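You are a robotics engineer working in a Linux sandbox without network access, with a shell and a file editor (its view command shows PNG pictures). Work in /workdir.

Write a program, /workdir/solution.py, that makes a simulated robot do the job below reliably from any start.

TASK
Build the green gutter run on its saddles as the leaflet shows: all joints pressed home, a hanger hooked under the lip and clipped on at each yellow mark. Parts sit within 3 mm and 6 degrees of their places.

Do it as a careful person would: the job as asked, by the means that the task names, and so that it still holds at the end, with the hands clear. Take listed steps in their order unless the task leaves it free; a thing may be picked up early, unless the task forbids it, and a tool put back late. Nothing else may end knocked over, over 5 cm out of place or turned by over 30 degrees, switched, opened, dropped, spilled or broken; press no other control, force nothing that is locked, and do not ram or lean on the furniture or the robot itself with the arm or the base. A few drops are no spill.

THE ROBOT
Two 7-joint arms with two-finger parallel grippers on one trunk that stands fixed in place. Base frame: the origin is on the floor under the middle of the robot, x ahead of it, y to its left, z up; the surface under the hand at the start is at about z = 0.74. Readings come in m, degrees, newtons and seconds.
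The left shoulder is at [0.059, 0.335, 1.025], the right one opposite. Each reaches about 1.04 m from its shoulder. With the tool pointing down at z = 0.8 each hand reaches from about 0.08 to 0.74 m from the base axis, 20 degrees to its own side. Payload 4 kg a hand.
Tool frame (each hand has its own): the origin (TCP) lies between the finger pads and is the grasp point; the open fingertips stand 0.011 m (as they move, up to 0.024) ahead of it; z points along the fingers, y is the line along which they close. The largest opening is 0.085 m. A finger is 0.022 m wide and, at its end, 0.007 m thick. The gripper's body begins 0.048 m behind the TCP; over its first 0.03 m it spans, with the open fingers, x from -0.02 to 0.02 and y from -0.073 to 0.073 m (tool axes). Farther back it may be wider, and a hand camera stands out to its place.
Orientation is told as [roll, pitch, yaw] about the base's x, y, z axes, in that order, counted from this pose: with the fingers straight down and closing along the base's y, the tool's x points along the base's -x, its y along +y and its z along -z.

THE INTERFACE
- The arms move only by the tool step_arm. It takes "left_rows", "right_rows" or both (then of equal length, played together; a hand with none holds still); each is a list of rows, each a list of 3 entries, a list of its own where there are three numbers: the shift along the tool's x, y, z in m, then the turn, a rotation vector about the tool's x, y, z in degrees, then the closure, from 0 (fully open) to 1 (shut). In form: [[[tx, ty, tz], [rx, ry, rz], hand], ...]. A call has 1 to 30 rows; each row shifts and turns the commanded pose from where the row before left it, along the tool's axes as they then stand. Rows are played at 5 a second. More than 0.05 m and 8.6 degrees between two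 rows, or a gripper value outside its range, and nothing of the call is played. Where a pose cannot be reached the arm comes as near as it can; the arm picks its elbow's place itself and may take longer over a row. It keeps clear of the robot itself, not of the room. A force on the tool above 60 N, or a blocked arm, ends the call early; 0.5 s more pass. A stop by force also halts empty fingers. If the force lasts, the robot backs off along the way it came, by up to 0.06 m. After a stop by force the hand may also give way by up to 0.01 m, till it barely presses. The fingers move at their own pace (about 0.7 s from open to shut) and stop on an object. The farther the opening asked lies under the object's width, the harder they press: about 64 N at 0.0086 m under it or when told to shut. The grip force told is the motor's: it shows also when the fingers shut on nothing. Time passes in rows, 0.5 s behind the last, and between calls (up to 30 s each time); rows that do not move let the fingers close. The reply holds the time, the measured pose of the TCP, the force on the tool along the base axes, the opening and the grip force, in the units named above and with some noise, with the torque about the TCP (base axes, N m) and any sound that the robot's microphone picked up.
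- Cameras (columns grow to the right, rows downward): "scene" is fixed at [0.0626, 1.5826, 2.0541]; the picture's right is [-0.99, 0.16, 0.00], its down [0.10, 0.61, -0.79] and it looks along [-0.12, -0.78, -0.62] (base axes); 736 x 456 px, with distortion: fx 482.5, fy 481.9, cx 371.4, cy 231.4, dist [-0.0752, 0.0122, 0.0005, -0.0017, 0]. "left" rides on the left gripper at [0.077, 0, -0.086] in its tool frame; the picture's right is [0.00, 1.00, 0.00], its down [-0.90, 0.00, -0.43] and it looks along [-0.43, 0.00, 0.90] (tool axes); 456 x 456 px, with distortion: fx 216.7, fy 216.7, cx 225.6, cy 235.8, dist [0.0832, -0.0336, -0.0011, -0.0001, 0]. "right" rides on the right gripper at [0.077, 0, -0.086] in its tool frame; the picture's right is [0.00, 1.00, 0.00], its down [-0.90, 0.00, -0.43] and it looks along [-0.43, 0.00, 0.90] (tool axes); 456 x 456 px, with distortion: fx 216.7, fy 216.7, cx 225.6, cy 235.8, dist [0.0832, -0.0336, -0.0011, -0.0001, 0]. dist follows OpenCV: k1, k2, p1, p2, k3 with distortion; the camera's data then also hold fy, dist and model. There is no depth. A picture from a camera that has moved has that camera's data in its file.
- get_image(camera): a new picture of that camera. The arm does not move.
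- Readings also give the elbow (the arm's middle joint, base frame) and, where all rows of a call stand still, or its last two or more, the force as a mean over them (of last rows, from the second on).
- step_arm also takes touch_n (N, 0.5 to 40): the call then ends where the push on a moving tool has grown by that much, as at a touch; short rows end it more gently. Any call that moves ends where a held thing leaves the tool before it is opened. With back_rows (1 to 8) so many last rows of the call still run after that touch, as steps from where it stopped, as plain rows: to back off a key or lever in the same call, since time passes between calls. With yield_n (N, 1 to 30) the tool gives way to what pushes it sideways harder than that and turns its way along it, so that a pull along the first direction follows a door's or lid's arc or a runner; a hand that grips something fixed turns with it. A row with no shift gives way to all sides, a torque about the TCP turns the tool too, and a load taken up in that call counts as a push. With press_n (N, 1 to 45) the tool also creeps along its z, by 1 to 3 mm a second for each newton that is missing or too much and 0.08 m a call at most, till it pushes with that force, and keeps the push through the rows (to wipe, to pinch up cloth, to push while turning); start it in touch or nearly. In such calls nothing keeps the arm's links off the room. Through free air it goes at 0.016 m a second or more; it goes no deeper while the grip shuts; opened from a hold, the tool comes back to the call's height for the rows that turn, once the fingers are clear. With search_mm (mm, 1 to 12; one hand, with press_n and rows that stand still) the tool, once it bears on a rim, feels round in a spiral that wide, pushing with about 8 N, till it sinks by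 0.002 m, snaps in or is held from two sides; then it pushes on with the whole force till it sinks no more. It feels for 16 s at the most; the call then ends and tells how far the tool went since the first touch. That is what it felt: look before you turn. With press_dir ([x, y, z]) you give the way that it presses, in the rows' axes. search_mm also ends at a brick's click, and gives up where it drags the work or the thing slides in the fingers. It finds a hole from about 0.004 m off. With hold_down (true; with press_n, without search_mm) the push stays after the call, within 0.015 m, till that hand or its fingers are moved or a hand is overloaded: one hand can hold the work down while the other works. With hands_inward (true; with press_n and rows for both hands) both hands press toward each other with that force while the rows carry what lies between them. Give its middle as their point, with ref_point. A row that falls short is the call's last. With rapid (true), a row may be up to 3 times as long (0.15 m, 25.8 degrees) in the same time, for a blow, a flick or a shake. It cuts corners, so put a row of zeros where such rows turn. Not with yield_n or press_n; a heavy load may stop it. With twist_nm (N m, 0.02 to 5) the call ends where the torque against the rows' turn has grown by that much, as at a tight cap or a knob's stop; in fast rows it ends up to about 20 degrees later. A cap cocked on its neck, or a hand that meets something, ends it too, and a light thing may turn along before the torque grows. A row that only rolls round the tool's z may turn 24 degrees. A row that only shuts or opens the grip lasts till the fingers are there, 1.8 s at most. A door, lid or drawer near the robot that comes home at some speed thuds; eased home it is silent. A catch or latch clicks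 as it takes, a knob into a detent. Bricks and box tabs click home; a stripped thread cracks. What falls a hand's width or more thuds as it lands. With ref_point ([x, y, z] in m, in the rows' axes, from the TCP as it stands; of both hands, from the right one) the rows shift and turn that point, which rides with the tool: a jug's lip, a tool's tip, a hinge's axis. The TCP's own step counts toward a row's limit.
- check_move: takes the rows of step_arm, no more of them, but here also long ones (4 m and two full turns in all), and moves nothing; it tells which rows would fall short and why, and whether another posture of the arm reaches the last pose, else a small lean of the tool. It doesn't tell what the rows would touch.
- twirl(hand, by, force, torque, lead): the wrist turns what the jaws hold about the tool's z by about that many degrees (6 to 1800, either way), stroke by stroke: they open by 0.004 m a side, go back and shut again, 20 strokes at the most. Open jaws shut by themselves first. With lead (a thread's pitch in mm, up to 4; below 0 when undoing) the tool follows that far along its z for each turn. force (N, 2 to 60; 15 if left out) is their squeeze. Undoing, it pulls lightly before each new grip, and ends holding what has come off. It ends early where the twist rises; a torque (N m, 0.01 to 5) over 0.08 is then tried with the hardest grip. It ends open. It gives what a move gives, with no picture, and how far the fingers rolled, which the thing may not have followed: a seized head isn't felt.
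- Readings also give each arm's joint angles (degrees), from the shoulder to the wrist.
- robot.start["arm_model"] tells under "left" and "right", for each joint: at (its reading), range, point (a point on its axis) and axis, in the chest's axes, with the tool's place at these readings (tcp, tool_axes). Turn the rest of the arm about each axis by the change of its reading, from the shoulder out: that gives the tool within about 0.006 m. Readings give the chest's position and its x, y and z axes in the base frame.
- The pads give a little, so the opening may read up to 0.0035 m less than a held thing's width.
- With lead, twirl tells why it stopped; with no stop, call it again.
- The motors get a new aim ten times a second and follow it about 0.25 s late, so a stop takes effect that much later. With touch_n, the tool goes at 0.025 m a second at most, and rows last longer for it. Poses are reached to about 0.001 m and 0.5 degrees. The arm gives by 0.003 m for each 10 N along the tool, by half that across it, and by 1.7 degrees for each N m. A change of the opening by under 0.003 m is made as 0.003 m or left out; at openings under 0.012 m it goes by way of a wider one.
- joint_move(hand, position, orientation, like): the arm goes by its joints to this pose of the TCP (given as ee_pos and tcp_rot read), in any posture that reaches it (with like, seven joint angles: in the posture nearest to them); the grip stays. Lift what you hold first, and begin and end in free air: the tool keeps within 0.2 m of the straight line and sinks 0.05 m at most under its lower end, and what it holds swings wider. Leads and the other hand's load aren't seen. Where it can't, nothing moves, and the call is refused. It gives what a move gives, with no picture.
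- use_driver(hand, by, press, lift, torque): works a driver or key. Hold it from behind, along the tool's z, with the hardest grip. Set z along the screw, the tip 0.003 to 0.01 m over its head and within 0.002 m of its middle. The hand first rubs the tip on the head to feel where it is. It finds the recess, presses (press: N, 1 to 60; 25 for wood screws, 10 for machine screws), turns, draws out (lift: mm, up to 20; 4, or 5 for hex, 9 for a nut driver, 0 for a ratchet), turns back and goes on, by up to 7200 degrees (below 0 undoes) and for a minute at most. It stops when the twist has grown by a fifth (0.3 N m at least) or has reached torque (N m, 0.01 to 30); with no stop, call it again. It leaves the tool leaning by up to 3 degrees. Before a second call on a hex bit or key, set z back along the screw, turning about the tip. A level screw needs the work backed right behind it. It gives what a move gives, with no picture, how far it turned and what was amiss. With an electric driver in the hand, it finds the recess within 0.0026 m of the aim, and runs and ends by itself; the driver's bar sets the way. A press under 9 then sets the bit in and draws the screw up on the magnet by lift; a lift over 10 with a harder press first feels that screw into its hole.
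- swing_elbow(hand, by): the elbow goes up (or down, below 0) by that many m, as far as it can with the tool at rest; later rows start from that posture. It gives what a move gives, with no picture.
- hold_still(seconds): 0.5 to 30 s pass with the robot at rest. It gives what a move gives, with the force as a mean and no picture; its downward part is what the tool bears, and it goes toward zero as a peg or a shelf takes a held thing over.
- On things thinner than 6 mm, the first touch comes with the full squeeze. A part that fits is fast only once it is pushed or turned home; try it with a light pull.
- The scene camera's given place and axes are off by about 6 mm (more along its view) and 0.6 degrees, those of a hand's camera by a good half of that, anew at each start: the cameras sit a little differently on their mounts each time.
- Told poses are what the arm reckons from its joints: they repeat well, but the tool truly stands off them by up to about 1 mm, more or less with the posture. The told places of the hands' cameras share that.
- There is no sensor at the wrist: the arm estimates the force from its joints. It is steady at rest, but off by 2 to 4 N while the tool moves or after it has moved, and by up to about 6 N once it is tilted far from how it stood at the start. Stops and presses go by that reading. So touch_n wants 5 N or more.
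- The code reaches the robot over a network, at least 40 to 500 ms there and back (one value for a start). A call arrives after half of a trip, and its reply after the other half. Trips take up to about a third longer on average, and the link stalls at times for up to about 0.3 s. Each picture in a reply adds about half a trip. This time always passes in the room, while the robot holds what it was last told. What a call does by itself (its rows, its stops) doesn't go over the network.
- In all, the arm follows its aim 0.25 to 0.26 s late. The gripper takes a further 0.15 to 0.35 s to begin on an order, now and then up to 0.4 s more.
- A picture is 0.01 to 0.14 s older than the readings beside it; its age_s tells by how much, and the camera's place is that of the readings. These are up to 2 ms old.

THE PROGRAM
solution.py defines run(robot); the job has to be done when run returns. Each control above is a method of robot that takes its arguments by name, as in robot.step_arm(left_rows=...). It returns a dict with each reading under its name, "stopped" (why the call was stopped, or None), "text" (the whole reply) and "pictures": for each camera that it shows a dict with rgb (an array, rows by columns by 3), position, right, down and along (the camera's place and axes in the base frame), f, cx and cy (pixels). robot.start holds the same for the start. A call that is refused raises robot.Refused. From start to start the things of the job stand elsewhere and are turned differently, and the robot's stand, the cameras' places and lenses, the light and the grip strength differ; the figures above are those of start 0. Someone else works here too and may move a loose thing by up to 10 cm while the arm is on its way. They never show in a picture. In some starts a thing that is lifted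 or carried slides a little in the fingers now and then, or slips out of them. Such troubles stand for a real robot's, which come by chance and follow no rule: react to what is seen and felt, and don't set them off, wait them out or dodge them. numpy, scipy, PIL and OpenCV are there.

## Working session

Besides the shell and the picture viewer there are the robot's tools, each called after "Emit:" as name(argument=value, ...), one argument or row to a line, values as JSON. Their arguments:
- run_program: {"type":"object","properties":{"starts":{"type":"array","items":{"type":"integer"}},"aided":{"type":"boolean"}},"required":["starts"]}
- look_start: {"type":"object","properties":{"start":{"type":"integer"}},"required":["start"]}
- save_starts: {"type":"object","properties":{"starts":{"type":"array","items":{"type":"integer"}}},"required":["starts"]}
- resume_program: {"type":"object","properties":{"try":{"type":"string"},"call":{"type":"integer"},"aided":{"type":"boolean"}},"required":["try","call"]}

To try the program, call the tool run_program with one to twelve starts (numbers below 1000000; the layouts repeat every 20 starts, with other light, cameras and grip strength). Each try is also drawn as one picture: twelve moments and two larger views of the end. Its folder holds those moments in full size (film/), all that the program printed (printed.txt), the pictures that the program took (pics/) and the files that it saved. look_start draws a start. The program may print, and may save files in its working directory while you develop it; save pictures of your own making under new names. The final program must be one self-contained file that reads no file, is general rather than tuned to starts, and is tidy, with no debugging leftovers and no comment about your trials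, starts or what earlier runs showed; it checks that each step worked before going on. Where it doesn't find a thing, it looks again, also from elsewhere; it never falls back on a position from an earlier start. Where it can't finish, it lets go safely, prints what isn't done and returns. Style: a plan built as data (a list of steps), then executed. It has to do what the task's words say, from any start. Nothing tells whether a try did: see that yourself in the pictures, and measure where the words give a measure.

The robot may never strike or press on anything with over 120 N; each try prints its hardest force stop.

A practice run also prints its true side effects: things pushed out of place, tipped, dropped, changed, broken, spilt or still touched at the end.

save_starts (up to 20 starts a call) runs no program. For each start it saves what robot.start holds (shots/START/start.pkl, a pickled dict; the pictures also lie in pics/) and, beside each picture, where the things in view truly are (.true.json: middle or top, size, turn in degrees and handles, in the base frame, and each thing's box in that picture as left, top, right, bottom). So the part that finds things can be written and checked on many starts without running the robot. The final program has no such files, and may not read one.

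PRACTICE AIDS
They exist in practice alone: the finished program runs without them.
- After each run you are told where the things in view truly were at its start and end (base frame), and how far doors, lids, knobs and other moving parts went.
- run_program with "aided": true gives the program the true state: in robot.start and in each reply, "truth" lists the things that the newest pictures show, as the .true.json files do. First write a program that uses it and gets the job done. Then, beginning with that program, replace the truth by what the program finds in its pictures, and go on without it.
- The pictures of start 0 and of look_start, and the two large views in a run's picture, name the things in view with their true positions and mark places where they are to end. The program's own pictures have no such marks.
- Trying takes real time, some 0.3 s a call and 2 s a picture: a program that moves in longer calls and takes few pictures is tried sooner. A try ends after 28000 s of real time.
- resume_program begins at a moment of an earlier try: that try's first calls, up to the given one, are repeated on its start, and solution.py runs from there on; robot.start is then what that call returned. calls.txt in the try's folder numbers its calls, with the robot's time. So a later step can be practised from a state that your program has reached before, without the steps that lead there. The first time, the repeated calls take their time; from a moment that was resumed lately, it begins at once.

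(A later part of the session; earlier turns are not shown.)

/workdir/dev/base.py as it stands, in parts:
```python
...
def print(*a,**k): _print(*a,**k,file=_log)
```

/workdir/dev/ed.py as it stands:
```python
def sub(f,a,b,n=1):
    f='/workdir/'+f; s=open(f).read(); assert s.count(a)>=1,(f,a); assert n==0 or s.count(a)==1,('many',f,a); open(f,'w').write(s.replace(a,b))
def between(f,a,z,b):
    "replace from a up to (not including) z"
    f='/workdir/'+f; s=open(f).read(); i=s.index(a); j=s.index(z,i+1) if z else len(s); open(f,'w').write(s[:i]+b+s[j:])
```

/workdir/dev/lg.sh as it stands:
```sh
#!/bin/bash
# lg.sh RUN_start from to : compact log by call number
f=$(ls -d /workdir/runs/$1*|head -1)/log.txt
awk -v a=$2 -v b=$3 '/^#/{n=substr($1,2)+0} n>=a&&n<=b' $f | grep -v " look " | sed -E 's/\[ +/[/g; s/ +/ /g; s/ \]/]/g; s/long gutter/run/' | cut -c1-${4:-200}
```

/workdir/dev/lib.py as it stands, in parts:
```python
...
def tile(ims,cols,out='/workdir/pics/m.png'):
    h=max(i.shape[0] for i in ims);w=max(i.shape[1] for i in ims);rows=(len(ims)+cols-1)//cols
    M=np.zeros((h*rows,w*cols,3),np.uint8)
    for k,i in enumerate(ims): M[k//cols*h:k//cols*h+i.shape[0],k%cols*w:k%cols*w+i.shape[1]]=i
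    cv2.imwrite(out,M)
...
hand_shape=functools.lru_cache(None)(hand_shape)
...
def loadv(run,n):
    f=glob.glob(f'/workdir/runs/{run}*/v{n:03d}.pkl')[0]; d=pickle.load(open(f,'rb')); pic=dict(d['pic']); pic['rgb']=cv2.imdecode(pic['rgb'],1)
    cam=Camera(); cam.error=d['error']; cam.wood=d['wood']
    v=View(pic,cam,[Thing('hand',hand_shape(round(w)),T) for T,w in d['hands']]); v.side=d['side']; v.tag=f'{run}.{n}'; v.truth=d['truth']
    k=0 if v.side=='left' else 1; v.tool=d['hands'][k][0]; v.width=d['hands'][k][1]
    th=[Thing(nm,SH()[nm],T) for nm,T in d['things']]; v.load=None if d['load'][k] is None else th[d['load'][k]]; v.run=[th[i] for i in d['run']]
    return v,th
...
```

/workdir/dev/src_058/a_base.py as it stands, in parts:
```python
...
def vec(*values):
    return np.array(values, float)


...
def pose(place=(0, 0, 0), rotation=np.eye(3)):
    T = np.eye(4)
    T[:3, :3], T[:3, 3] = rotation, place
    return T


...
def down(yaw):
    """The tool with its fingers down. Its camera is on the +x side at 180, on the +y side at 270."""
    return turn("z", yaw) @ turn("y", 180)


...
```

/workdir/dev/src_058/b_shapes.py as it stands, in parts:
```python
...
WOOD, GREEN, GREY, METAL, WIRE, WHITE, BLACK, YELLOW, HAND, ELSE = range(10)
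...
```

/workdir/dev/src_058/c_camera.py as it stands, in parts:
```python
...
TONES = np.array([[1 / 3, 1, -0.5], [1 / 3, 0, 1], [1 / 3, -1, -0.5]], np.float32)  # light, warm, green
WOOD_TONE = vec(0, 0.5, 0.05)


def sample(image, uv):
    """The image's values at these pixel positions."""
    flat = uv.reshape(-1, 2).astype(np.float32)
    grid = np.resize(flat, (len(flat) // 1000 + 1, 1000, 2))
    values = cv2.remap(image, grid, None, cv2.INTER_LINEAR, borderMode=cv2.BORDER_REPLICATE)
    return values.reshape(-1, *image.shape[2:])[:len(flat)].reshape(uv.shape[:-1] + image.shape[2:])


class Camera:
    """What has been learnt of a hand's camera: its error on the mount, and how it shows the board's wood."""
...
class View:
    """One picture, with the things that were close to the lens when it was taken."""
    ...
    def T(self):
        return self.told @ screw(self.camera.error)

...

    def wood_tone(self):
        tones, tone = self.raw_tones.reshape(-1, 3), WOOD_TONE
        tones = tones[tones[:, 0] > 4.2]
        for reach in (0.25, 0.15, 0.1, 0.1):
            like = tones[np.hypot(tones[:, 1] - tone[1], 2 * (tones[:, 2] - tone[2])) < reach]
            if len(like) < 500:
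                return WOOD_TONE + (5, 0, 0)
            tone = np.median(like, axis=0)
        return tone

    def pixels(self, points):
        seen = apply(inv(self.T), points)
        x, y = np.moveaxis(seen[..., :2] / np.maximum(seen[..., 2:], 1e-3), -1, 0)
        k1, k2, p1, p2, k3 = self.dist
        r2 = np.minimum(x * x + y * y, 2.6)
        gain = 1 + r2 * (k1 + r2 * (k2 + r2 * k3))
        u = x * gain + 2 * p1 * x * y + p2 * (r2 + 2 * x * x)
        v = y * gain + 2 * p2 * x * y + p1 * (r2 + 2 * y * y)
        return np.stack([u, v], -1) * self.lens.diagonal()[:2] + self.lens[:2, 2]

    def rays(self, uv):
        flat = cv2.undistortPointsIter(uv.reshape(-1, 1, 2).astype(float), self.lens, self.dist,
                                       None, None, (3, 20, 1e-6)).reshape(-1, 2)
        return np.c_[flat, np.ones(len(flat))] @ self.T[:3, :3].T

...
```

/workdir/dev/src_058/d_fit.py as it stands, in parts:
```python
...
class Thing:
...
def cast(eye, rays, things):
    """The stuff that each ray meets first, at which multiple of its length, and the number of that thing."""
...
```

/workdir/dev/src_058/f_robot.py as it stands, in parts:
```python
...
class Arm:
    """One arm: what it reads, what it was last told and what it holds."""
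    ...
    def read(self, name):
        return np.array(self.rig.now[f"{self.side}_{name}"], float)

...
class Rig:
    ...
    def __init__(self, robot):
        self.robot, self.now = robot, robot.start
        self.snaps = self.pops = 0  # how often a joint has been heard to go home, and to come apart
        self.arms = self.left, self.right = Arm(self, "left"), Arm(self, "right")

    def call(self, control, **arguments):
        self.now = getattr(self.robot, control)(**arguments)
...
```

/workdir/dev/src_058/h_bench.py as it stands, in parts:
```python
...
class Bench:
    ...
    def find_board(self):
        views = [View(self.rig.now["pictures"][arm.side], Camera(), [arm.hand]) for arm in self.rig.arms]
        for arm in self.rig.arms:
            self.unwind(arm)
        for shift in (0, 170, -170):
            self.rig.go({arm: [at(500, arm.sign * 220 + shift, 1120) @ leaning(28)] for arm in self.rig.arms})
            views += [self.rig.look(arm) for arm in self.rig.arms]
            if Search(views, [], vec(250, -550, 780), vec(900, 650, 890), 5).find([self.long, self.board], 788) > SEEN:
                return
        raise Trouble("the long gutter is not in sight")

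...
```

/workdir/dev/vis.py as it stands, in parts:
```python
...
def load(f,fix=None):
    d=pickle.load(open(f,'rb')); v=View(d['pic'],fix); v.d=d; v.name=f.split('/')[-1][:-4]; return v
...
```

```bash
cd /workdir; dev/lg.sh 059_start17 23 230 175 | grep -v "^ fit 0.[01]" | cut -c1-175 | head -230
```

```text
 fit 0.77 n3423 run [0.4 0.3 44.6] [0. 0. -0.] moved[-2.4 -3.6 0.] err[-0.6 0.3 -0.4] y-90.0 t0
 fit 0.76 n2103 board [-71.2 -99.6 -19.6] [0. 0. 0.] moved[-0.3 0.3 -0.] 
 fit 0.84 n1314 run [0.6 0.2 44.6] [0. 0. -0.1] moved[0.2 -0.2 0.] err[-0.4 0.2 -0.4] y-90.0 t0
 fit 0.64 n268 left cap [1.6 267. 11.7] [-1.7 -0.1 -0.] moved[0.3 -0.6 0.7] err[-0.4 0. -0.3] y-180.0 t92
 fit 0.78 n220 right cap [1.1 -464.1 10.4] [-1.1 -0.2 0.2] moved[-0.4 1.2 -0.6] err[-0.9 0.9 -1.6] y0.0 t90
 best 0.51 n826 [0.5, 0.23, 0.22, 0.51, 0.26, 0.51] joiner [-163.4 -255.5 11.] [0.1 -0.1 -0.] err[-0.4 0.5 -0.] y0.0 t90
 best 0.82 n824 [0.82] short gutter [-162.7 -429.2 8.6] [0. 0.5 0.] err[0.3 0.8 -0.4] y0.0 t90
 best 0.79 n1014 [0.79] hanger [-163. -84.9 -15.9] [-0.1 -0. -0.1] err[-0. 0.1 -0.9] y-90.0 t1
 best 0.77 n950 [0.77] hanger [-181.9 -147.8 -15.9] [-0.1 -0. -0.3] err[0.1 0.2 -0.9] y-90.0 t1
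 best 0.74 n1144 [0.74] hanger [-163. -9.9 -15.9] [0. 0. 0.] err[0. 0.1 -0.9] y-90.0 t1
 best 0.83 n596 [0.83] outlet [-120.7 71.2 -19.6] [0. -0.1 -177.] err[-0.7 0.2 0.4] y-163.0 t0
 best 0.70 n262 [0.7] strainer [-3.4 326.3 1.6] [-0.1 -0. -131.8] 
marks [-74.6 115.2] level 751.8837856837885 [array([1.9, 3.2, -2.2, -0. , 0. , 0.]), array([1.8, 0. , -5.9, -0. , 0. , 0.])]
=== press the joiner onto the run (state 23)
--- put_joiner ['joiner'] real 150
--- take [] real 150
#24 [98] R[-229.9 -269.6 104.9][0.1 -0.3 270.1] F[0 -1 1] w85.0 d1.2 
 fit 0.47 n156 joiner [-163.4 -255.5 11.] [0.2 -0.1 -0.1] moved[-0. -0. -0.] err[-0.4 0.5 -0.] y0.0 t90
#26 [100] R[-230. -269.5 104.9][0.1 -0.3 270.1] F[0 -1 1] w18.3 d0.1 
#27 [101] R[-228.6 -269.3 102.4][0.1 0.2 270.1] F[0 0 1] w18.3 d0.4 
#28 [104] R[-229. -268.6 60.6][0.2 -0.3 270.1] F[1 -1 0] w18.3 d0.5 
#29 [106] R[-229. -268.7 60.6][0.2 -0.3 270.1] F[1 -1 0] w2.0 d0.4 
#31 [109] L[9.1 189. 120.5][-0.2 -0.2 89.8] F[2 -1 1] w85.0 d1.1 
 fit 0.84 n140 run [-0.2 0.4 44.6] [0. 0. -0.1] moved[-0.8 0.2 0.] err[-1.2 0.4 -0.4] y-90.0 t0
#33 [112] L[7.2 189.4 24.9][0.3 0.3 89.8] F[2 -3 0] w85.0 d0.4 
#34 [114] L[6.5 188.6 -5.][0.3 0.3 89.7] F[0 -3 1] w85.0 d1.0 
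#35 [118] R[-67. -211.4 91.1][0.1 -0.2 270.2] F[2 2 0] w2.0 d0.7 
 follow 0.97 [0.9 0. 0.] joiner [-1.5 -198. 40.7] [0.1 -0.2 0.2] err[-0.5 1. -0.3] y0.0 t90
 fit 0.59 n71 run [0.4 0.7 44.6] [0. 0. -0.] moved[0.6 0.4 0.] err[-0.6 0.7 -0.4] y-90.0 t0
#37 [120] R[-66. -211.4 90.9][0.1 -0.2 269.6] F[1 1 0] w2.0 d0.6 
#38 [121] R[-66. -211. 91.7][0.1 0.4 270.2] F[2 2 0] w2.0 d0.5 
#39 [122] L[7.7 180.2 -5.5][0.3 0.3 89.8] F[2 0 -1] w85.0 d0.4 
#40 [125] R[-65.5 -173.4 92.4][0.1 0.2 270.] F[0 -4 1] w2.0 d1.0 
#41 [128] L[6.9 136.7 -5.2][0.2 0.3 89.7] F[-1 2 -2] w85.0 d1.1 R[-65.8 -216.7 91.9][0.1 0.3 270.1] F[-1 0 1] w2.0 d0.6 
#42 [129] R[-65.8 -217.1 96.2][-0. 0.4 270.1] F[-1 -1 -2] w2.0 d0.8 
--- squeeze ['joiner'] real 219
#43 [131] L[7.3 135.2 -5.1][0.2 0.3 89.7] F[-1 2 0] w85.0 d0.4 R[-65.5 -216.1 96.5][-0.1 0.4 270.1] F[-1 -2 -2] w2.0 d1.0 
#44 [132] L[7. 132.6 -5.3][0.1 0.3 89.6] F[0 4 1] w85.0 d1.6 R[-65.7 -215.3 96.3][-0.2 0.4 269.8] F[-1 -5 0] w2.0 d2.0 
#45 [134] L[7.2 132. -5.5][-0.1 0.3 89.6] F[-1 8 2] w85.0 d4.9 R[-65.1 -215.7 95.8][-0.3 0.4 269.8] F[-2 -7 1] w2.0 d3.8 
#46 [135] L[7.4 131.6 -5.6][-0.3 0.2 89.5] F[-1 13 2] w85.0 d8.5 R[-65.1 -215.9 95.9][-0.3 0.4 269.8] F[-1 -10 0] w2.0 d5.1 
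#47 [136] L[7.3 131.4 -5.6][-0.4 0.2 89.4] F[-2 17 3] w85.0 d12.3 R[-65.1 -216. 95.9][-0.3 0.3 269.8] F[-1 -11 0] w2.0 d6.2 
#48 [138] L[7.3 131.2 -5.7][-0.7 0.2 89.3] F[-2 22 4] w85.0 d16.1 R[-64.8 -215.8 96.1][-0.4 0.4 269.7] F[-3 -14 1] w2.0 d7.9 
#49 [139] L[7.3 131. -5.8][-0.8 0.2 89.3] F[-2 27 4] w85.0 d19.9 R[-64.7 -215.7 96.1][-0.5 0.5 269.7] F[-3 -16 1] w2.0 d8.8 
#50 [141] L[8. 129.7 -6.2][-1. 0.1 89.2] F[-2 32 2] w85.0 d22.6 R[-64.3 -216.1 96.1][-0.7 0.4 269.8] F[-3 -18 1] w2.0 d10.4 heard: snap
#51 [143] L[7.8 129.7 -6.6][-0.9 0.4 89.2] F[1 3 0] w85.0 d0.4 R[-64.3 -216.1 96.7][-0.7 0.4 269.8] F[-2 -2 0] w2.0 d0.6 
#52 [146] L[7.6 192.4 -5.5][0.1 0.3 89.9] F[1 0 1] w85.0 d0.9 R[-65.4 -174. 93.6][-0.3 0.3 269.9] F[1 -2 0] w2.0 d0.5 
#53 [147] R[-65.4 -174. 93.6][-0.3 0.3 269.9] F[1 -2 0] w2.0 d0.5 
#54 [148] R[-65.4 -174. 93.7][-0.3 0.3 269.9] F[-1 -2 2] w17.9 d0.1 heard: pop
!!! put_joiner Trouble a joint has come apart
--- recover [] real 251
#55 [151] L[9.8 151.7 -6.5][-1.4 0.2 89.2] F[2 30 0] w85.0 d22.1 
#56 [153] R[-65.1 -216.1 97.4][-0.6 0.4 269.9] F[-1 0 -2] w17.9 d1.1 
#57 [155] L[6.9 128.6 138.7][-0.7 0.2 89.2] F[1 1 -1] w85.0 d23.3 R[-64.6 -216.4 138.1][-0.7 0.5 269.9] F[-1 -2 0] w17.9 d1.0 
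#58 [156] R[-64.6 -216.4 138.1][-0.7 0.5 269.9] F[0 -2 0] w84.6 d0.0 
--- inspect [] real 263
#59 [161] L[-115.8 150.7 167.8][-0.1 -24.8 179.9] F[1 -1 1] w85.0 d0.4 R[-115.9 -198.6 168.5][0.3 -25. 179.9] F[0 -3 0] w84.6 d0.9 
#62 [164] L[-33.7 59.8 200.6][0. 0.1 179.9] F[0 1 2] w85.0 d1.1 R[-35. -339.9 201.3][0.4 -0.2 179.9] F[-3 -1 1] w84.6 d1.1 
 fit 0.84 n956 board [-70.6 -99.4 -19.6] [0. 0. -0.] moved[0.6 0.2 -0.] 
 fit 0.70 n1131 run [1.1 -43.3 44.6] [0. 0. -0.2] moved[-0.1 -13.5 0.] err[0.1 -0.3 -0.4] y-90.0 t0
--- centre_run [6] real 272
--- inspect [] real 272
#65 [169] L[-114.8 150.7 167.5][-0.3 -24.9 179.8] F[0 0 0] w85.0 d0.6 R[-116.2 -199.2 168.3][0.4 -25. 180.] F[-1 -3 1] w84.6 d0.8 
#68 [172] L[-33.4 60.1 200.7][-0. -0.2 179.7] F[1 0 -2] w85.0 d0.7 R[-34.7 -339.8 201.][0.1 -0.3 180.1] F[-2 -2 2] w84.6 d1.1 
 fit 0.85 n962 board [-70.6 -99.3 -19.6] [0. 0. -0.1] moved[0. 0.1 -0.] 
 fit 0.93 n959 run [1.2 -43.3 44.6] [0. 0. -0.2] moved[-0. -0. -0.] err[0.2 -0.3 -0.4] y-90.0 t0
--- hold ['left'] real 280
#71 [178] L[63.9 95.6 114.1][-0.2 -0.1 269.6] F[1 0 -1] w85.0 d1.2 
 fit 0.77 n203 run [2.1 -43.6 44.6] [0. 0. -0.3] moved[0.9 -0.3 0.] err[1.1 -0.6 -0.4] y-90.0 t0
#73 [180] L[63.8 95.9 115.][-0.2 -0.1 269.6] F[1 0 -1] w17.9 d1.0 
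#74 [181] L[65. 96.5 118.8][0.3 -0. 269.6] F[1 1 -1] w17.9 d1.1 
#75 [182] L[64.5 96. 117.9][-0.2 -0.1 269.6] F[1 -1 -1] w17.9 d0.2 
#76 [185] L[64.4 95.5 69.4][-0.2 0. 269.5] F[1 1 0] w17.9 d0.8 
#77 [186] L[64.5 95.4 69.5][-0.2 -0.1 269.7] F[1 0 0] w2.3 d0.8 
--- hold ['right'] real 290
#78 [190] R[63.3 -138.7 115.9][0.2 -0.1 269.5] F[0 -1 0] w84.6 d1.1 
 fit 0.75 n208 run [1.3 -43.1 44.6] [0. 0. -0.2] moved[-0.8 0.5 0.] err[0.3 -0.1 -0.4] y-90.0 t0
#80 [193] R[63.3 -138.7 116.3][0.2 -0.1 269.5] F[0 -1 0] w18.3 d0.4 
#81 [194] R[62.8 -138.8 118.6][0.2 -0.1 270.1] F[0 -1 0] w18.3 d0.9 
#82 [195] R[62.8 -138.6 117.3][-0.3 -0.2 269.5] F[0 -1 1] w18.3 d0.7 
#83 [198] R[62.5 -138.2 69.6][-0.3 -0.2 269.6] F[-1 -1 1] w18.3 d0.3 
#84 [199] R[62.8 -138.6 69.6][-0.3 -0.2 269.6] F[0 -1 2] w2.3 d0.4 
#85 [203] L[64.7 139.4 69.7][-0.2 -0.1 269.6] F[-1 -1 1] w2.3 d0.5 R[62.9 -94.5 69.8][-0.3 -0.2 269.6] F[2 -2 -1] w2.3 d0.6 
#86 [204] L[64.8 139.5 69.7][-0.2 -0.1 269.6] F[-1 -1 2] w17.9 d0.6 
#87 [206] R[62.7 -94.7 69.6][-0.3 -0.2 269.6] F[0 -2 -2] w17.9 d0.5 
#88 [207] L[65.2 139.1 139.5][-0.2 -0.1 269.6] F[-2 -1 -1] w17.9 d0.9 
#89 [209] L[65.3 139. 139.4][-0.2 -0.1 269.6] F[-2 -1 -1] w85.0 d1.1 
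#90 [210] R[62.8 -94.8 139.7][-0.2 0.1 269.6] F[-1 -1 -1] w17.9 d0.7 
#91 [212] R[62.7 -94.2 139.3][-0.2 0.1 269.6] F[0 -1 -1] w85.0 d0.5 
--- inspect [] real 331
#92 [217] L[-115.3 149.8 168.1][0.3 -24.8 180.] F[1 0 0] w85.0 d1.1 R[-115.3 -199.4 168.4][0.3 -24.9 180.] F[1 1 -1] w85.0 d0.5 
#95 [220] L[-33.4 60.1 201.][0.2 0.3 180.2] F[0 -1 0] w85.0 d0.7 R[-33.4 -339.1 200.3][0.1 0.3 179.8] F[-1 -1 0] w85.0 d0.8 
 fit 0.85 n959 board [-70.4 -99.4 -19.6] [0. 0. -0.] moved[0.1 -0.1 -0.] 
 fit 0.89 n958 run [1. 0.8 44.6] [0. 0. -0.5] moved[-0.4 0.5 0.] err[-0. -0.2 -0.4] y-90.0 t0
=== press the joiner onto the run (state 97)
--- put_joiner ['joiner'] real 343
--- take [] real 343
--- seek ['joiner'] real 343
#98 [225] L[-140.2 350.5 250.5][0.1 0.2 180.2] F[-1 0 1] w85.0 d0.7 
#99 [229] R[0.6 -199.6 177.4][-9.8 0.4 270.] F[0 0 -2] w85.0 d0.8 
#101 [234] R[-119. -204. 141.1][-0. -25.3 180.] F[1 0 -1] w85.0 d0.9 
#103 [236] R[5.2 -204.6 176.5][-0.1 10.1 180.1] F[-2 0 -2] w85.0 d0.8 
#105 [241] R[0.5 -209.5 177.7][10. -0. 89.9] F[0 0 0] w85.0 d0.8 
 fit 0.82 n941 run [1. 1.1 44.6] [0. 0. -0.5] moved[-0. 0.2 -0.] err[-0. 0.1 -0.4] y-90.0 t0
 best 0.53 n412 [0.24, 0.45, 0.53, 0.22, 0.24, 0.46, 0.08, 0.11] joiner [1.2 -183.5 11.] [0. 0. -18.7] err[-0.8 0.5 -0.] y-19.0 t90
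 best 0.55 n493 [0.22, 0.55, 0.22, 0.55, 0.55, 0.17, 0.55, 0.31] joiner [1.5 -183.5 9.9] [0.1 -0.4 -18.6] moved[0.2 -0.1 -1.1] err[-0.5 0.5 -1.1] y-19.0 t90
--- free_up ['joiner'] real 373
--- relay ['joiner'] real 373
#107 can_pass right True [59.2 -217.9 15.1 0. 0. 71.3] [-99.1 -268.2 15.1 0. 0. 90.]
#108 [259] R[58.8 -218.2 60.1][-0.1 -0.1 71.2] F[1 -2 0] w85.0 d0.5 
 fit 0.69 n81 joiner [1.3 -182.9 11.] [0. 0. -18.7] moved[0. 0.6 -0.] err[-0.7 1.1 -0.] y-19.0 t90
#110 [261] R[58.9 -217.9 59.6][-0.1 -0.1 71.2] F[1 -2 1] w16.8 d0.6 
#111 [262] R[59.2 -216.9 57.1][0.3 0.1 71.2] F[1 -2 1] w16.8 d0.3 
#112 [265] R[59.6 -217.7 15.][0. 0.1 71.5] F[0 0 0] w16.8 d0.6 
#113 [266] R[59.6 -217.6 15.2][0. 0.1 71.5] F[0 0 0] w2.3 d0.6 
#115 [272] R[-20.6 -217.3 22.1][0. -0. 71.5] F[0 -1 -1] w2.3 d0.2 
--- set_down ['right'] real 403
#116 [276] R[-99.2 -269.7 70.4][-0.1 -0. 90.1] F[0 -1 -1] w2.3 d1.3 
#117 [279] R[-99. -268.6 15.4][0. 0. 90.1] F[-1 -1 0] w2.3 d2.2 stopped in row 3 (right hand): the force on the tool changed by as much as was asked; the 
#118 [280] R[-99. -268.6 15.4][-0.1 -0. 90.1] F[-2 -1 0] w2.3 d0.0 
#119 [281] R[-99. -268.6 15.4][-0.1 -0. 90.1] F[-1 -1 0] w16.8 d0.0 
#120 [283] R[-99.5 -268.7 105.5][-0.1 -0. 90.1] F[0 0 -3] w16.8 d0.6 
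--- seek ['joiner'] real 418
#121 [285] R[-99.5 -268.7 105.3][-0.1 -0. 90.1] F[0 0 -3] w85.0 d0.6 
#122 [291] R[-164.9 -248.6 177.2][-10. -0.2 270.4] F[0 1 -1] w85.0 d0.8 
#124 [297] R[-283.1 -254.9 141.5][0. -24.7 179.6] F[1 -1 1] w85.0 d0.4 
#126 [300] R[-160.1 -254. 177.8][-0.3 9.8 180.2] F[-2 0 -2] w85.0 d0.8 
#128 [304] R[-164.9 -259. 177.3][9.9 -0. 89.9] F[1 -1 -1] w85.0 d0.6 
 fit 0.66 n292 run [2.5 2.3 44.6] [0. 0. -0.3] moved[1.5 1.2 -0.] err[-0.5 0.3 -0.4] y-90.0 t0
 best 0.54 n691 [0.54, 0.28, 0.11, 0.54, 0.1, 0.53, 0.11, 0.54] joiner [-166.4 -254.5 11.] [0.1 -0. -0.2] err[-1.4 0.5 -0.] y0.0 t90
 best 0.63 n543 [0.26, 0.63, 0.11, 0.12, 0.14, 0.12, 0.27, 0.12] joiner [-166.6 -254.5 10.1] [0.1 -0.1 -0.2] moved[-0.2 0. -0.9] err[-1.6 0.5 -0.9] y0.0 t90
#130 [325] R[-232.3 -267.5 104.4][0.4 0. 270.] F[0 -1 0] w85.0 d0.5 
 fit 0.72 n156 joiner [-166.1 -254.8 10.1] [0.1 -0.1 -0.] moved[0.5 -0.4 -0.] err[-1.1 0.2 -0.9] y0.0 t90
#132 [327] R[-232.2 -267.7 104.5][0.4 -0.1 270.] F[0 -1 0] w17.9 d0.2 
#133 [328] R[-230.9 -269. 101.5][-0.1 -0.2 270.] F[0 0 0] w17.9 d0.9 
#134 [329] R[-232.1 -268.4 101.6][0.4 -0.1 270.] F[0 0 -1] w17.9 d0.5 
#135 [332] R[-232.3 -268.2 59.5][0.4 -0.1 270.] F[2 -1 -1] w17.9 d0.8 
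#136 [333] R[-232.1 -268.4 59.6][0.4 -0.3 269.9] F[2 -1 -1] w2.0 d0.6 
#138 [339] L[10.7 190.9 119.2][0.1 0.1 89.7] F[-1 0 -1] w85.0 d0.7 
 fit 0.87 n138 run [1.9 2.6 44.6] [0. 0. -0.2] moved[-0.6 0.3 0.] err[-1.1 0.6 -0.4] y-90.0 t0
#140 [341] L[10.6 190.9 25.3][0.1 0.1 89.7] F[-1 1 0] w85.0 d1.0 
#141 [344] L[10.4 191. -4.7][0.1 0.1 89.7] F[0 -1 1] w85.0 d0.8 
#142 [348] R[-65.2 -209.8 89.6][0.4 0.2 269.5] F[0 0 0] w2.0 d0.9 
 follow 0.97 [-0.8 0. 0.] joiner [0.1 -196.7 40.5] [0.2 0.2 -0.5] err[0.1 0.3 -0.5] y-1.0 t90
 fit 0.62 n72 run [2.9 3.1 44.6] [0. 0. -0.] moved[1. 0.5 0.] err[-0.1 1.1 -0.4] y-90.0 t0
#144 [349] R[-63.1 -209.7 90.7][0.5 -0.3 270.] F[0 0 -2] w2.0 d1.1 
#145 [350] R[-62.9 -209.6 89.7][-0.1 0.2 270.] F[0 0 -1] w2.0 d0.5 
#146 [352] L[10.5 182.9 -4.8][0.1 0.1 89.7] F[-1 0 -1] w85.0 d0.4 
#147 [355] R[-62.8 -171.1 89.4][-0.1 0.2 270.] F[2 -3 -1] w2.0 d0.6 
#148 [358] L[10.9 136.8 -4.8][0.1 0.1 90.] F[1 2 -1] w85.0 d1.0 R[-63.4 -216.7 89.4][-0.1 0.2 270.] F[1 1 -2] w2.0 d0.3 
#149 [359] R[-63.3 -216.8 93.3][-0.1 0.2 270.] F[1 1 -3] w2.0 d0.9 
--- squeeze ['joiner'] real 516
#150 [360] L[11.4 134.9 -5.][0.1 0.1 90.] F[1 3 -1] w85.0 d1.3 R[-62.8 -214.6 93.7][-0.1 0.2 270.] F[1 -1 -3] w2.0 d0.7 
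#151 [362] L[10.6 134.2 -5.3][0. 0.1 90.] F[2 7 -2] w85.0 d2.6 R[-63. -214.6 93.5][-0.5 0.2 269.6] F[0 -5 -2] w2.0 d2.9 
#152 [363] L[11. 133.4 -5.3][-0.2 0. 90.] F[2 10 -3] w85.0 d5.8 R[-62.9 -215.1 93.3][-0.5 0.2 269.4] F[0 -8 -1] w2.0 d4.5 
#153 [365] L[10.9 132.8 -5.2][-0.4 0.1 90.1] F[2 16 -2] w85.0 d9.2 R[-62.3 -215.6 93.6][-0.5 0.3 269.6] F[-2 -10 -1] w2.0 d6.1 
#154 [366] L[11.4 132.4 -5.4][-0.5 -0.1 90.] F[2 20 -2] w84.6 d12.4 R[-62.5 -215.7 93.2][-0.4 0.2 269.5] F[-1 -12 0] w2.0 d7.1 
#155 [368] L[11.7 131.4 -5.4][-0.6 -0.1 89.9] F[1 23 -1] w84.6 d15.0 R[-62.3 -216.1 93.5][-0.4 0.3 269.6] F[-2 -14 0] w2.0 d8.1 
#156 [369] L[11.7 131.2 -5.4][-0.7 -0.1 89.9] F[0 28 0] w84.6 d18.8 R[-62.3 -216.2 93.5][-0.4 0.3 269.6] F[-2 -14 0] w2.0 d9.1 
#157 [371] L[11.7 131.1 -5.5][-0.8 -0.1 89.9] F[1 32 0] w84.6 d22.2 R[-62.3 -216.1 93.5][-0.6 0.3 269.6] F[-3 -18 0] w2.0 d11.1 
#158 [372] L[11.8 130.9 -5.5][-0.9 -0.1 89.9] F[-1 36 0] w84.6 d25.3 R[-62.4 -216.1 93.4][-0.8 0.3 269.5] F[-3 -20 0] w2.0 d12.3 
#159 [374] L[12.4 129.6 -5.5][-1. -0.1 89.8] F[-1 40 0] w85.0 d27.5 R[-62.6 -217.3 93.1][-1.1 0.4 269.7] F[-4 -22 1] w2.0 d14.9 heard: snap
#160 [376] L[12.5 129.5 -5.4][-1.1 -0.1 89.8] F[0 4 -2] w85.0 d0.2 R[-62.9 -217.6 92.7][-1. 0.3 269.9] F[-1 0 -1] w2.0 d0.6 
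#161 [379] L[9.1 191.9 -5.][-0.2 0. 89.7] F[0 1 -1] w85.0 d0.2 R[-65. -174.5 90.8][-0.1 0.2 270.1] F[-1 -1 -2] w2.0 d1.0 
#162 [380] R[-65. -174.5 90.8][-0.1 0.2 270.1] F[-1 -1 -2] w2.0 d1.0 
#163 [381] R[-65.3 -173.6 91.3][-0.1 0. 269.6] F[-1 -1 -3] w2.0 d0.6 
#164 [382] R[-64.4 -173.6 92.3][-0.1 -0.1 269.6] F[-1 0 -1] w17.9 d1.0 
#165 [384] L[9.3 191.6 139.8][-0.2 0. 89.7] F[-2 0 -1] w85.0 d1.1 R[-64.5 -173.6 138.5][-0. -0.1 269.6] F[0 0 1] w17.9 d0.8 
=== press the short gutter into the joiner (state 165)
--- put_short ['short gutter'] real 559
--- take [] real 559
#166 [386] R[-64.9 -173.9 138.6][0.3 0.1 269.6] F[2 1 1] w85.0 d0.5 
#167 [389] R[-100.4 -428.9 77.9][0.3 0.3 270.2] F[-1 0 1] w85.0 d0.6 
 fit 0.85 n155 short gutter [-162.4 -429.8 8.6] [-0. 0.4 0.1] moved[0.2 -0.6 -0.] err[0.6 0.2 -0.4] y0.0 t90
#169 [391] R[-100.6 -429. 77.6][0.3 0.3 270.2] F[-1 0 1] w18.3 d0.4 
#170 [392] R[-100. -429.4 75.5][-0.1 0.6 270.1] F[-1 0 1] w18.3 d0.3 
#171 [394] R[-101.3 -429.6 33.3][-0.1 0.6 270.1] F[0 -1 2] w18.3 d0.8 
#172 [396] R[-101.3 -429.7 33.1][-0.1 0.5 270.1] F[0 -1 2] w2.3 d0.9 
#174 [399] L[8.9 190. 119.3][-0.1 0.1 89.7] F[2 -2 -1] w85.0 d1.2 
 fit 0.88 n138 run [2. 1.4 44.6] [0. 0. -0.3] moved[0.6 1.1 0.] err[0. 0.4 -0.4] y-90.0 t0
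#176 [401] L[11. 189.8 24.9][0.4 0.1 89.7] F[-1 2 -1] w85.0 d0.8 
#177 [404] L[11.2 190.7 -5.7][0.3 0.1 89.7] F[0 1 -3] w85.0 d1.3 
#178 [408] R[62.3 -294.4 84.6][-0. -0. 270.1] F[0 0 0] w2.3 d1.1 
 follow 0.96 [-0.7 0.1 0.1] short gutter [0.5 -294.3 60.4] [0.2 0. 0.1] err[1.5 0.7 -0.6] y0.0 t90
 fit 0.46 n113 run [2.4 1.4 44.6] [0. 0. -0.2] moved[0.4 0. 0.] err[0.4 0.4 -0.4] y-90.0 t0
#180 [410] R[63.5 -294.3 85.9][-0. -0.1 269.6] F[0 0 -1] w2.3 d1.2 
#181 [411] R[63.2 -293.2 84.4][-0.6 0.3 270.] F[0 0 0] w2.3 d0.8 
#182 [412] R[63.1 -293.4 69.9][-0.6 0.1 270.] F[1 0 1] w2.3 d0.6 
#183 [413] R[63. -291.3 69.6][-0.6 0.1 270.] F[1 -1 0] w2.3 d0.7 
#184 [415] L[11.1 181. -4.9][0.4 0.1 89.7] F[0 0 1] w85.0 d0.7 
#185 [418] R[64.6 -266.5 69.5][-0.9 0.4 270.7] F[1 -13 2] w2.7 d8.7 
!!! put_short Trouble the short gutter catches on the way in
--- recover [] real 605
#186 [422] L[11. 189.1 120.5][0.2 -0.1 90.] F[-1 0 -1] w85.0 d1.4 
#187 [425] R[62.9 -293.9 85.6][-0.3 0. 269.5] F[1 0 -1] w2.3 d0.8 
#188 [426] L[11.2 190. 138.9][0.2 -0.1 90.] F[1 -1 0] w85.0 d1.0 R[63. -293. 139.5][-0.2 -0.1 269.5] F[0 1 0] w2.3 d1.1 
--- put_down ['right'] real 622
--- set_down ['right'] real 622
#189 [430] R[-104.1 -300.9 87.5][-0.4 0. 269.9] F[1 0 0] w2.3 d1.8 
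#190 [433] R[-102. -298.5 33.][-0.1 0. 269.9] F[1 0 3] w2.3 d2.7 
#191 [434] R[-101.2 -297.6 33.6][0.1 -0. 269.9] F[0 0 0] w2.3 d1.3 
#192 [436] R[-101.2 -298. 33.5][0.1 -0. 269.9] F[0 0 1] w17.9 d1.1 
#193 [437] R[-101.4 -297.6 123.7][0.1 -0. 269.9] F[1 1 -1] w17.9 d0.6 
#194 [439] R[-101.4 -297.5 123.5][0.1 0.1 269.9] F[1 1 -1] w84.6 d0.7 
--- centre_run [6] real 637
--- inspect [] real 637
#195 [444] L[-115.4 150.8 168.3][-0.1 -25.1 179.8] F[0 2 -1] w85.0 d0.4 R[-115.4 -199.5 167.2][0.2 -24.9 180.2] F[0 0 2] w84.6 d0.8 
#198 [447] L[-34.3 60.2 200.5][-0.1 0. 180.] F[1 1 1] w85.0 d1.2 R[-33.5 -339.3 200.1][0.2 0.1 180.3] F[2 0 1] w84.6 d0.9 
 fit 0.75 n996 board [-70.6 -99.2 -19.6] [0. 0. -0.] moved[-0.2 0.2 -0.] 
 fit 0.69 n1221 run [1.3 14.6 44.6] [0. 0. -0.4] moved[0.1 13.2 0.] err[0.3 0.6 -0.4] y-90.0 t0
--- hold ['left'] real 646
#201 [453] L[63.4 154. 115.2][-0. 0. 269.4] F[-1 -1 2] w85.0 d0.7 
 fit 0.64 n208 run [2.5 13.9 44.6] [0. 0. -0.5] moved[1.2 -0.7 0.] err[1.5 -0.1 -0.4] y-90.0 t0
#203 [455] L[63.4 154. 115.3][-0. 0. 269.4] F[-1 -1 2] w18.3 d0.1 
#204 [456] L[65.9 152.9 117.4][-0. 0. 269.8] F[-1 -1 1] w18.3 d0.9 
#205 [457] L[65.8 153.9 117.9][-0. -0.1 269.3] F[0 -1 1] w18.3 d0.7 
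#206 [460] L[65.3 153.9 69.6][-0. 0. 269.3] F[-1 -1 1] w18.3 d0.6 
#207 [462] L[65.5 153.6 70.9][-0. -0.1 269.5] F[0 0 1] w2.3 d1.0 
--- hold ['right'] real 656
#208 [466] R[62.4 -81.3 113.7][-0.1 0.3 269.8] F[0 1 1] w84.6 d1.6 
 fit 0.53 n250 run [1.9 14.7 44.6] [0. 0. -0.5] moved[-0.6 0.8 0.] err[0.9 0.7 -0.4] y-90.0 t0
#210 [468] R[62.7 -81.2 114.2][0. 0.3 269.8] F[0 1 1] w17.9 d0.6 
#211 [469] R[63.1 -80.8 118.5][0.1 -0.2 269.3] F[-1 1 0] w17.9 d0.7 
#212 [470] R[63.1 -81. 117.3][0.1 -0.2 269.8] F[-1 0 0] w17.9 d0.7 
#213 [473] R[62.6 -80.6 69.1][-0. -0.2 269.8] F[-1 -1 1] w17.9 d0.9 
#214 [474] R[63.3 -80.8 69.5][0.1 -0.2 269.6] F[1 0 1] w2.3 d0.6 
#215 [476] L[63.9 139.8 70.9][-0. -0.2 269.7] F[1 0 1] w2.3 d0.3 R[63.1 -94.9 69.5][0.1 -0.2 269.8] F[0 2 -2] w2.3 d0.2 
#216 [477] L[63.6 139.6 69.6][-0. -0.1 269.7] F[0 -1 0] w17.9 d1.5 
#217 [479] R[63.2 -94.8 69.7][0. 0.3 269.8] F[-2 1 -2] w17.9 d0.2 
#218 [480] L[63.8 139.8 141.1][-0. -0.2 269.7] F[-1 0 0] w17.9 d1.1 
#219 [482] L[63.7 139.9 140.3][-0. -0.2 269.7] F[-1 0 1] w85.0 d0.4 
```

```bash
cd /workdir; grep -B4 "heard: pop\|heard:.*pop" runs/*/log.txt | sed -E 's/\[ +/[/g; s/ +/ /g; s/ \]/]/g; s/runs.//; s/.log.txt//' | cut -c1-200; cat runs/059_start17/calls.txt | sed -n 50,56p; grep -E "^5[0-6] " runs/059_start17/joints.txt
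```

```text
055_start15- fit 0.50 n258 long gutter [2.5 1.8 44.] [0. -0. 0.1] moved[0.4 0.1 -0.] err[1.5 -1.2 -1.] y-90.0 t0
055_start15-#71 [164] R[63.5 -125.3 112.6][14.9 0. 269.8] F[0 1 0] w18.0 d0.2 
055_start15-#72 [165] R[64.4 -125.2 115.8][15.2 0.2 270.3] F[1 2 1] w18.0 d0.4 
055_start15-#73 [168] R[64.8 -113.6 69.][15.2 0.2 270.2] F[1 1 -1] w18.0 d0.6 
055_start15:#74 [170] R[64.2 -112.8 69.9][14.8 0.6 270.3] F[0 0 0] w3.2 d0.8 heard: pop
--
055_start8- fit 0.45 n238 long gutter [1.9 3.8 44.7] [0. 0. 0.1] moved[-0.9 0.6 0.] err[1.9 -0.2 -0.3] y-90.0 t0
055_start8-#107 [223] R[64.4 -126.4 115.4][0.1 0.2 270.2] F[-1 1 1] w18.9 d0.1 
055_start8-#108 [224] R[63.9 -125.7 118.3][0.1 -0.3 270.2] F[0 0 2] w18.9 d0.5 
055_start8-#109 [227] R[64. -127. 69.][0.1 0.3 270.2] F[1 2 2] w18.9 d1.3 
055_start8:#110 [232] R[64.6 -126.5 69.3][0.1 0.2 270.1] F[3 1 1] w5.6 d1.1 heard: pop
--
059_start17-#50 [141] L[8. 129.7 -6.2][-1. 0.1 89.2] F[-2 32 2] w85.0 d22.6 R[-64.3 -216.1 96.1][-0.7 0.4 269.8] F[-3 -18 1] w2.0 d10.4 heard: snap
059_start17-#51 [143] L[7.8 129.7 -6.6][-0.9 0.4 89.2] F[1 3 0] w85.0 d0.4 R[-64.3 -216.1 96.7][-0.7 0.4 269.8] F[-2 -2 0] w2.0 d0.6 
059_start17-#52 [146] L[7.6 192.4 -5.5][0.1 0.3 89.9] F[1 0 1] w85.0 d0.9 R[-65.4 -174. 93.6][-0.3 0.3 269.9] F[1 -2 0] w2.0 d0.5 
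059_start17-#53 [147] R[-65.4 -174. 93.6][-0.3 0.3 269.9] F[1 -2 0] w2.0 d0.5 
059_start17:#54 [148] R[-65.4 -174. 93.7][-0.3 0.3 269.9] F[-1 -2 2] w17.9 d0.1 heard: pop
50 140.9 s step_arm
51 142.6 s step_arm
52 145.7 s step_arm
53 146.8 s step_arm
54 148.1 s step_arm
55 150.8 s step_arm
56 152.8 s step_arm
50 left [  0.6  48.1 -16.5  88.   15.6  46.1  68.1] [ 372.   332.1 1307. ] [-1.8 29.2  3.1]
50 right [ -3.4  45.6 -51.9  88.6  38.4  65.7  32.9] [ 355.8 -356.  1322.9] [ -1.6 -16.2   0.7]
51 left [  0.7  48.2 -16.4  87.8  15.6  46.4  68.1] [ 373.1  332.1 1305.9] [1.7 0.2 1.1]
51 right [ -3.4  45.5 -51.9  88.5  38.2  65.8  33.1] [ 356.  -354.8 1322.9] [-0.5 -0.2 -0.6]
52 left [ -5.5  47.3 -16.1  89.6  16.7  45.8  72.6] [ 365.9  364.8 1310.9] [ 0.9 -3.   1.6]
52 right [  2.4  47.1 -50.6  85.   38.1  66.6  30.3] [ 364.9 -324.9 1314.9] [ 2.3 -0.1 -0.5]
53 right [  2.4  47.1 -50.6  85.   38.1  66.6  30.3] [ 364.9 -324.9 1314.9] [ 2.4 -0.1 -0.5]
54 right [  2.4  47.1 -50.6  85.   38.1  66.6  30.3] [ 364.9 -324.9 1314.9] [ 0.9 -0.3  1.5]
55 left [ -2.6  48.2 -17.3  88.4  15.9  45.9  70.5] [ 372.2  350.  1306.8] [ 2.8 27.4  0.2]
56 right [ -3.1  45.  -51.1  88.6  37.5  65.5  33.6] [ 353.1 -353.  1326. ] [ 0.2  1.5 -1.9]
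```

```bash
cd /workdir; cat > /tmp/a.py <<'E'
exec(open('/workdir/dev/lib.py').read())
rows=pickle.load(open('/tmp/woods.pkl','rb')); ims=[]
for r in rows:
    st=pickle.load(open(f'shots/{r[0]}/start.pkl','rb')); v=View(st['pictures'][r[1]],Camera())
    t=np.median(v.raw_tones[-50:,152:-152],axis=(0,1))+vec(1.15,0.51,0.08)-r[3]
    if abs(t[0])>0.28 or abs(t[1])>0.125: print(r[0],r[1],t); ims.append(v.rgb[...,::-1].astype(np.uint8))
tile([cv2.resize(i,None,fx=0.6,fy=0.6) for i in ims[:6]],6)
E
python3 /tmp/a.py
```

```text
8 right [-0.12 -0.13 -0.02]
12 left [1.01 0.09 0.01]
16 left [1.09 0.11 0.01]
18 right [-0.11 -0.14 -0.02]
19 right [-0.14 -0.13 -0.01]
119 left [-0.3  -0.02 -0.01]
126 right [1.04 0.04 0.  ]
132 left [-0.31 -0.03 -0.01]
```

View /workdir/pics/m.png

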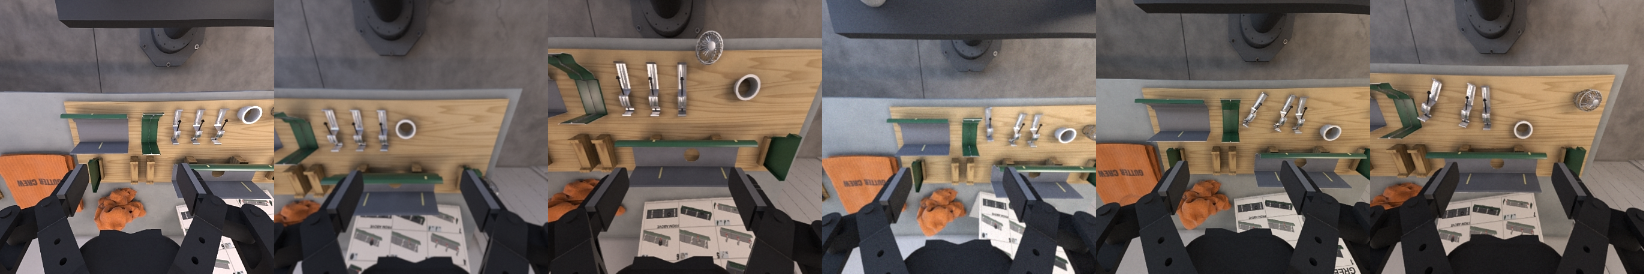

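```bash
cd /workdir; cat > /tmp/e.py <<'E'
exec(open('/workdir/dev/ed.py').read())
between('src/c_camera.py','    def wood_tone(self):','    def pixels(self','''    def wood_tone(self):
        """How the board's wood looks: the common tone nearest to what the tone of the black fingers foretells."""
        uv = np.stack(np.meshgrid(*(np.arange(0.0, size, 8) for size in self.rgb.shape[1::-1])), -1).reshape(-1, 2)
        fingers = cast(self.T[:3, 3], 100 * self.rays(uv), self.near)[0] == HAND
        tone = np.median(sample(self.raw_tones, uv[fingers]), axis=0) + (1.17, 0.51, 0.08)
        tones = self.raw_tones[self.raw_tones[..., 0] > tone[0] - 0.7]
        for reach in (0.15, 0.1, 0.1):
            like = tones[np.hypot(tones[:, 1] - tone[1], 3 * (tones[:, 2] - tone[2])) < reach]
            tone = np.median(like, axis=0) if len(like) > 500 else tone
        return tone

''')
sub('src/c_camera.py','WOOD_TONE = vec(0, 0.5, 0.05)\n','')
sub('src/f_robot.py','''        self.arms = self.left, self.right = Arm(self, "left"), Arm(self, "right")
''','''        self.arms = self.left, self.right = Arm(self, "left"), Arm(self, "right")
        self.first_views = [View(robot.start["pictures"][arm.side], arm.camera, [arm.hand]) for arm in self.arms]
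''')
sub('src/h_bench.py','''        views = [View(self.rig.now["pictures"][arm.side], Camera(), [arm.hand]) for arm in self.rig.arms]
''','''        views = list(self.rig.first_views)
''')
E
python3 /tmp/e.py; cat > /tmp/a.py <<'E'
exec(open('/workdir/dev/lib.py').read())
rows=pickle.load(open('/tmp/woods.pkl','rb')); E=[]
for r in rows:
    st=pickle.load(open(f'shots/{r[0]}/start.pkl','rb')); side=r[1]
    tool=pose(1000*np.array(st[side+'_ee_pos']),Rot.from_euler('xyz',st[side+'_tcp_rot'],degrees=True).as_matrix())@down(0)
    v=View(st['pictures'][r[1]],Camera(),[Thing('hand',hand_shape(85),tool)]); E.append(v.camera.wood-r[3])
q=lambda x:np.nanpercentile(x,[0,5,50,95,100],axis=0).T
print(q(E))
for d in sorted(glob.glob('runs/05[3-9]_*')):
    out=[]
    for n in (4,5):
        try: v,th=loadv(d[5:],n)
        except Exception as e: continue
        st=pickle.load(open(f'shots/{d.split("start")[1]}/start.pkl','rb')); side=v.side
        tool=pose(1000*np.array(st[side+'_ee_pos']),Rot.from_euler('xyz',st[side+'_tcp_rot'],degrees=True).as_matrix())@down(0)
        w=View(st['pictures'][side],Camera(),[Thing('hand',hand_shape(85),tool)])
        out+=[(v.wood_tone()-v.camera.wood).round(2),(w.camera.wood-v.wood_tone()).round(2)]
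    print(d,*out)
E
python3 /tmp/a.py
```

```text
[[-0.01 -0.01  0.    0.02  0.03]
 [-0.03 -0.02 -0.01 -0.    0.  ]
 [-0.   -0.   -0.   -0.    0.  ]]
runs/053_start3 [0. 0. 0.] [ 0.02 -0.    0.  ] [0. 0. 0.] [ 0.04 -0.02  0.  ]
runs/053_start4 [0. 0. 0.] [ 0.04 -0.01  0.  ] [ 0. -0.  0.] [ 0.09 -0.02  0.  ]
runs/053_start5 [0. 0. 0.] [ 0.03 -0.    0.  ] [0. 0. 0.] [0. 0. 0.]
runs/053_start6 [0. 0. 0.] [-0.02 -0.01  0.  ] [ 0. -0.  0.] [ 0.07 -0.01  0.  ]
runs/054_start4
runs/055_start12 [0. 0. 0.] [0.02 0.   0.  ] [0. 0. 0.] [ 0.08 -0.02 -0.  ]
runs/055_start14 [0. 0. 0.] [-0.07 -0.01  0.  ] [ 0. -0. -0.] [-0.04 -0.03 -0.  ]
runs/055_start15 [0. 0. 0.] [-0.02 -0.    0.  ] [ 0. -0.  0.] [-0.01 -0.01  0.  ]
runs/055_start8 [0. 0. 0.] [-0.04 -0.01 -0.  ] [ 0. -0.  0.] [ 0.06 -0.03 -0.  ]
runs/056_start14
runs/057_start12 [0. 0. 0.] [ 0.02 -0.    0.  ] [0. 0. 0.] [ 0.08 -0.02 -0.  ]
runs/057_start15 [ 0.  0. -0.] [-0.01 -0.    0.  ] [ 0. -0.  0.] [-0.01 -0.01  0.  ]
runs/057_start16 [0. 0. 0.] [-0.1  -0.01 -0.  ] [ 0. -0.  0.] [-0.01 -0.02 -0.  ]
runs/057_start8 [0. 0. 0.] [-0.04 -0.01 -0.  ] [0. 0. 0.] [ 0.05 -0.02 -0.  ]
runs/058_start16
runs/059_start12 [0. 0. 0.] [ 0.02 -0.    0.  ] [0. 0. 0.] [ 0.08 -0.02 -0.  ]
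runs/059_start17 [0. 0. 0.] [ 0.06 -0.01  0.  ] [-0.  0.  0.] [ 0.09 -0.02  0.  ]
runs/059_start18 [0. 0. 0.] [-0.02  0.    0.  ] [ 0. -0.  0.] [ 0.16 -0.01 -0.  ]
runs/059_start19 [0.11 0.38 0.06] [-0.19 -0.01  0.  ] [-0.  0.  0.] [ 0.09 -0.02  0.  ]
```

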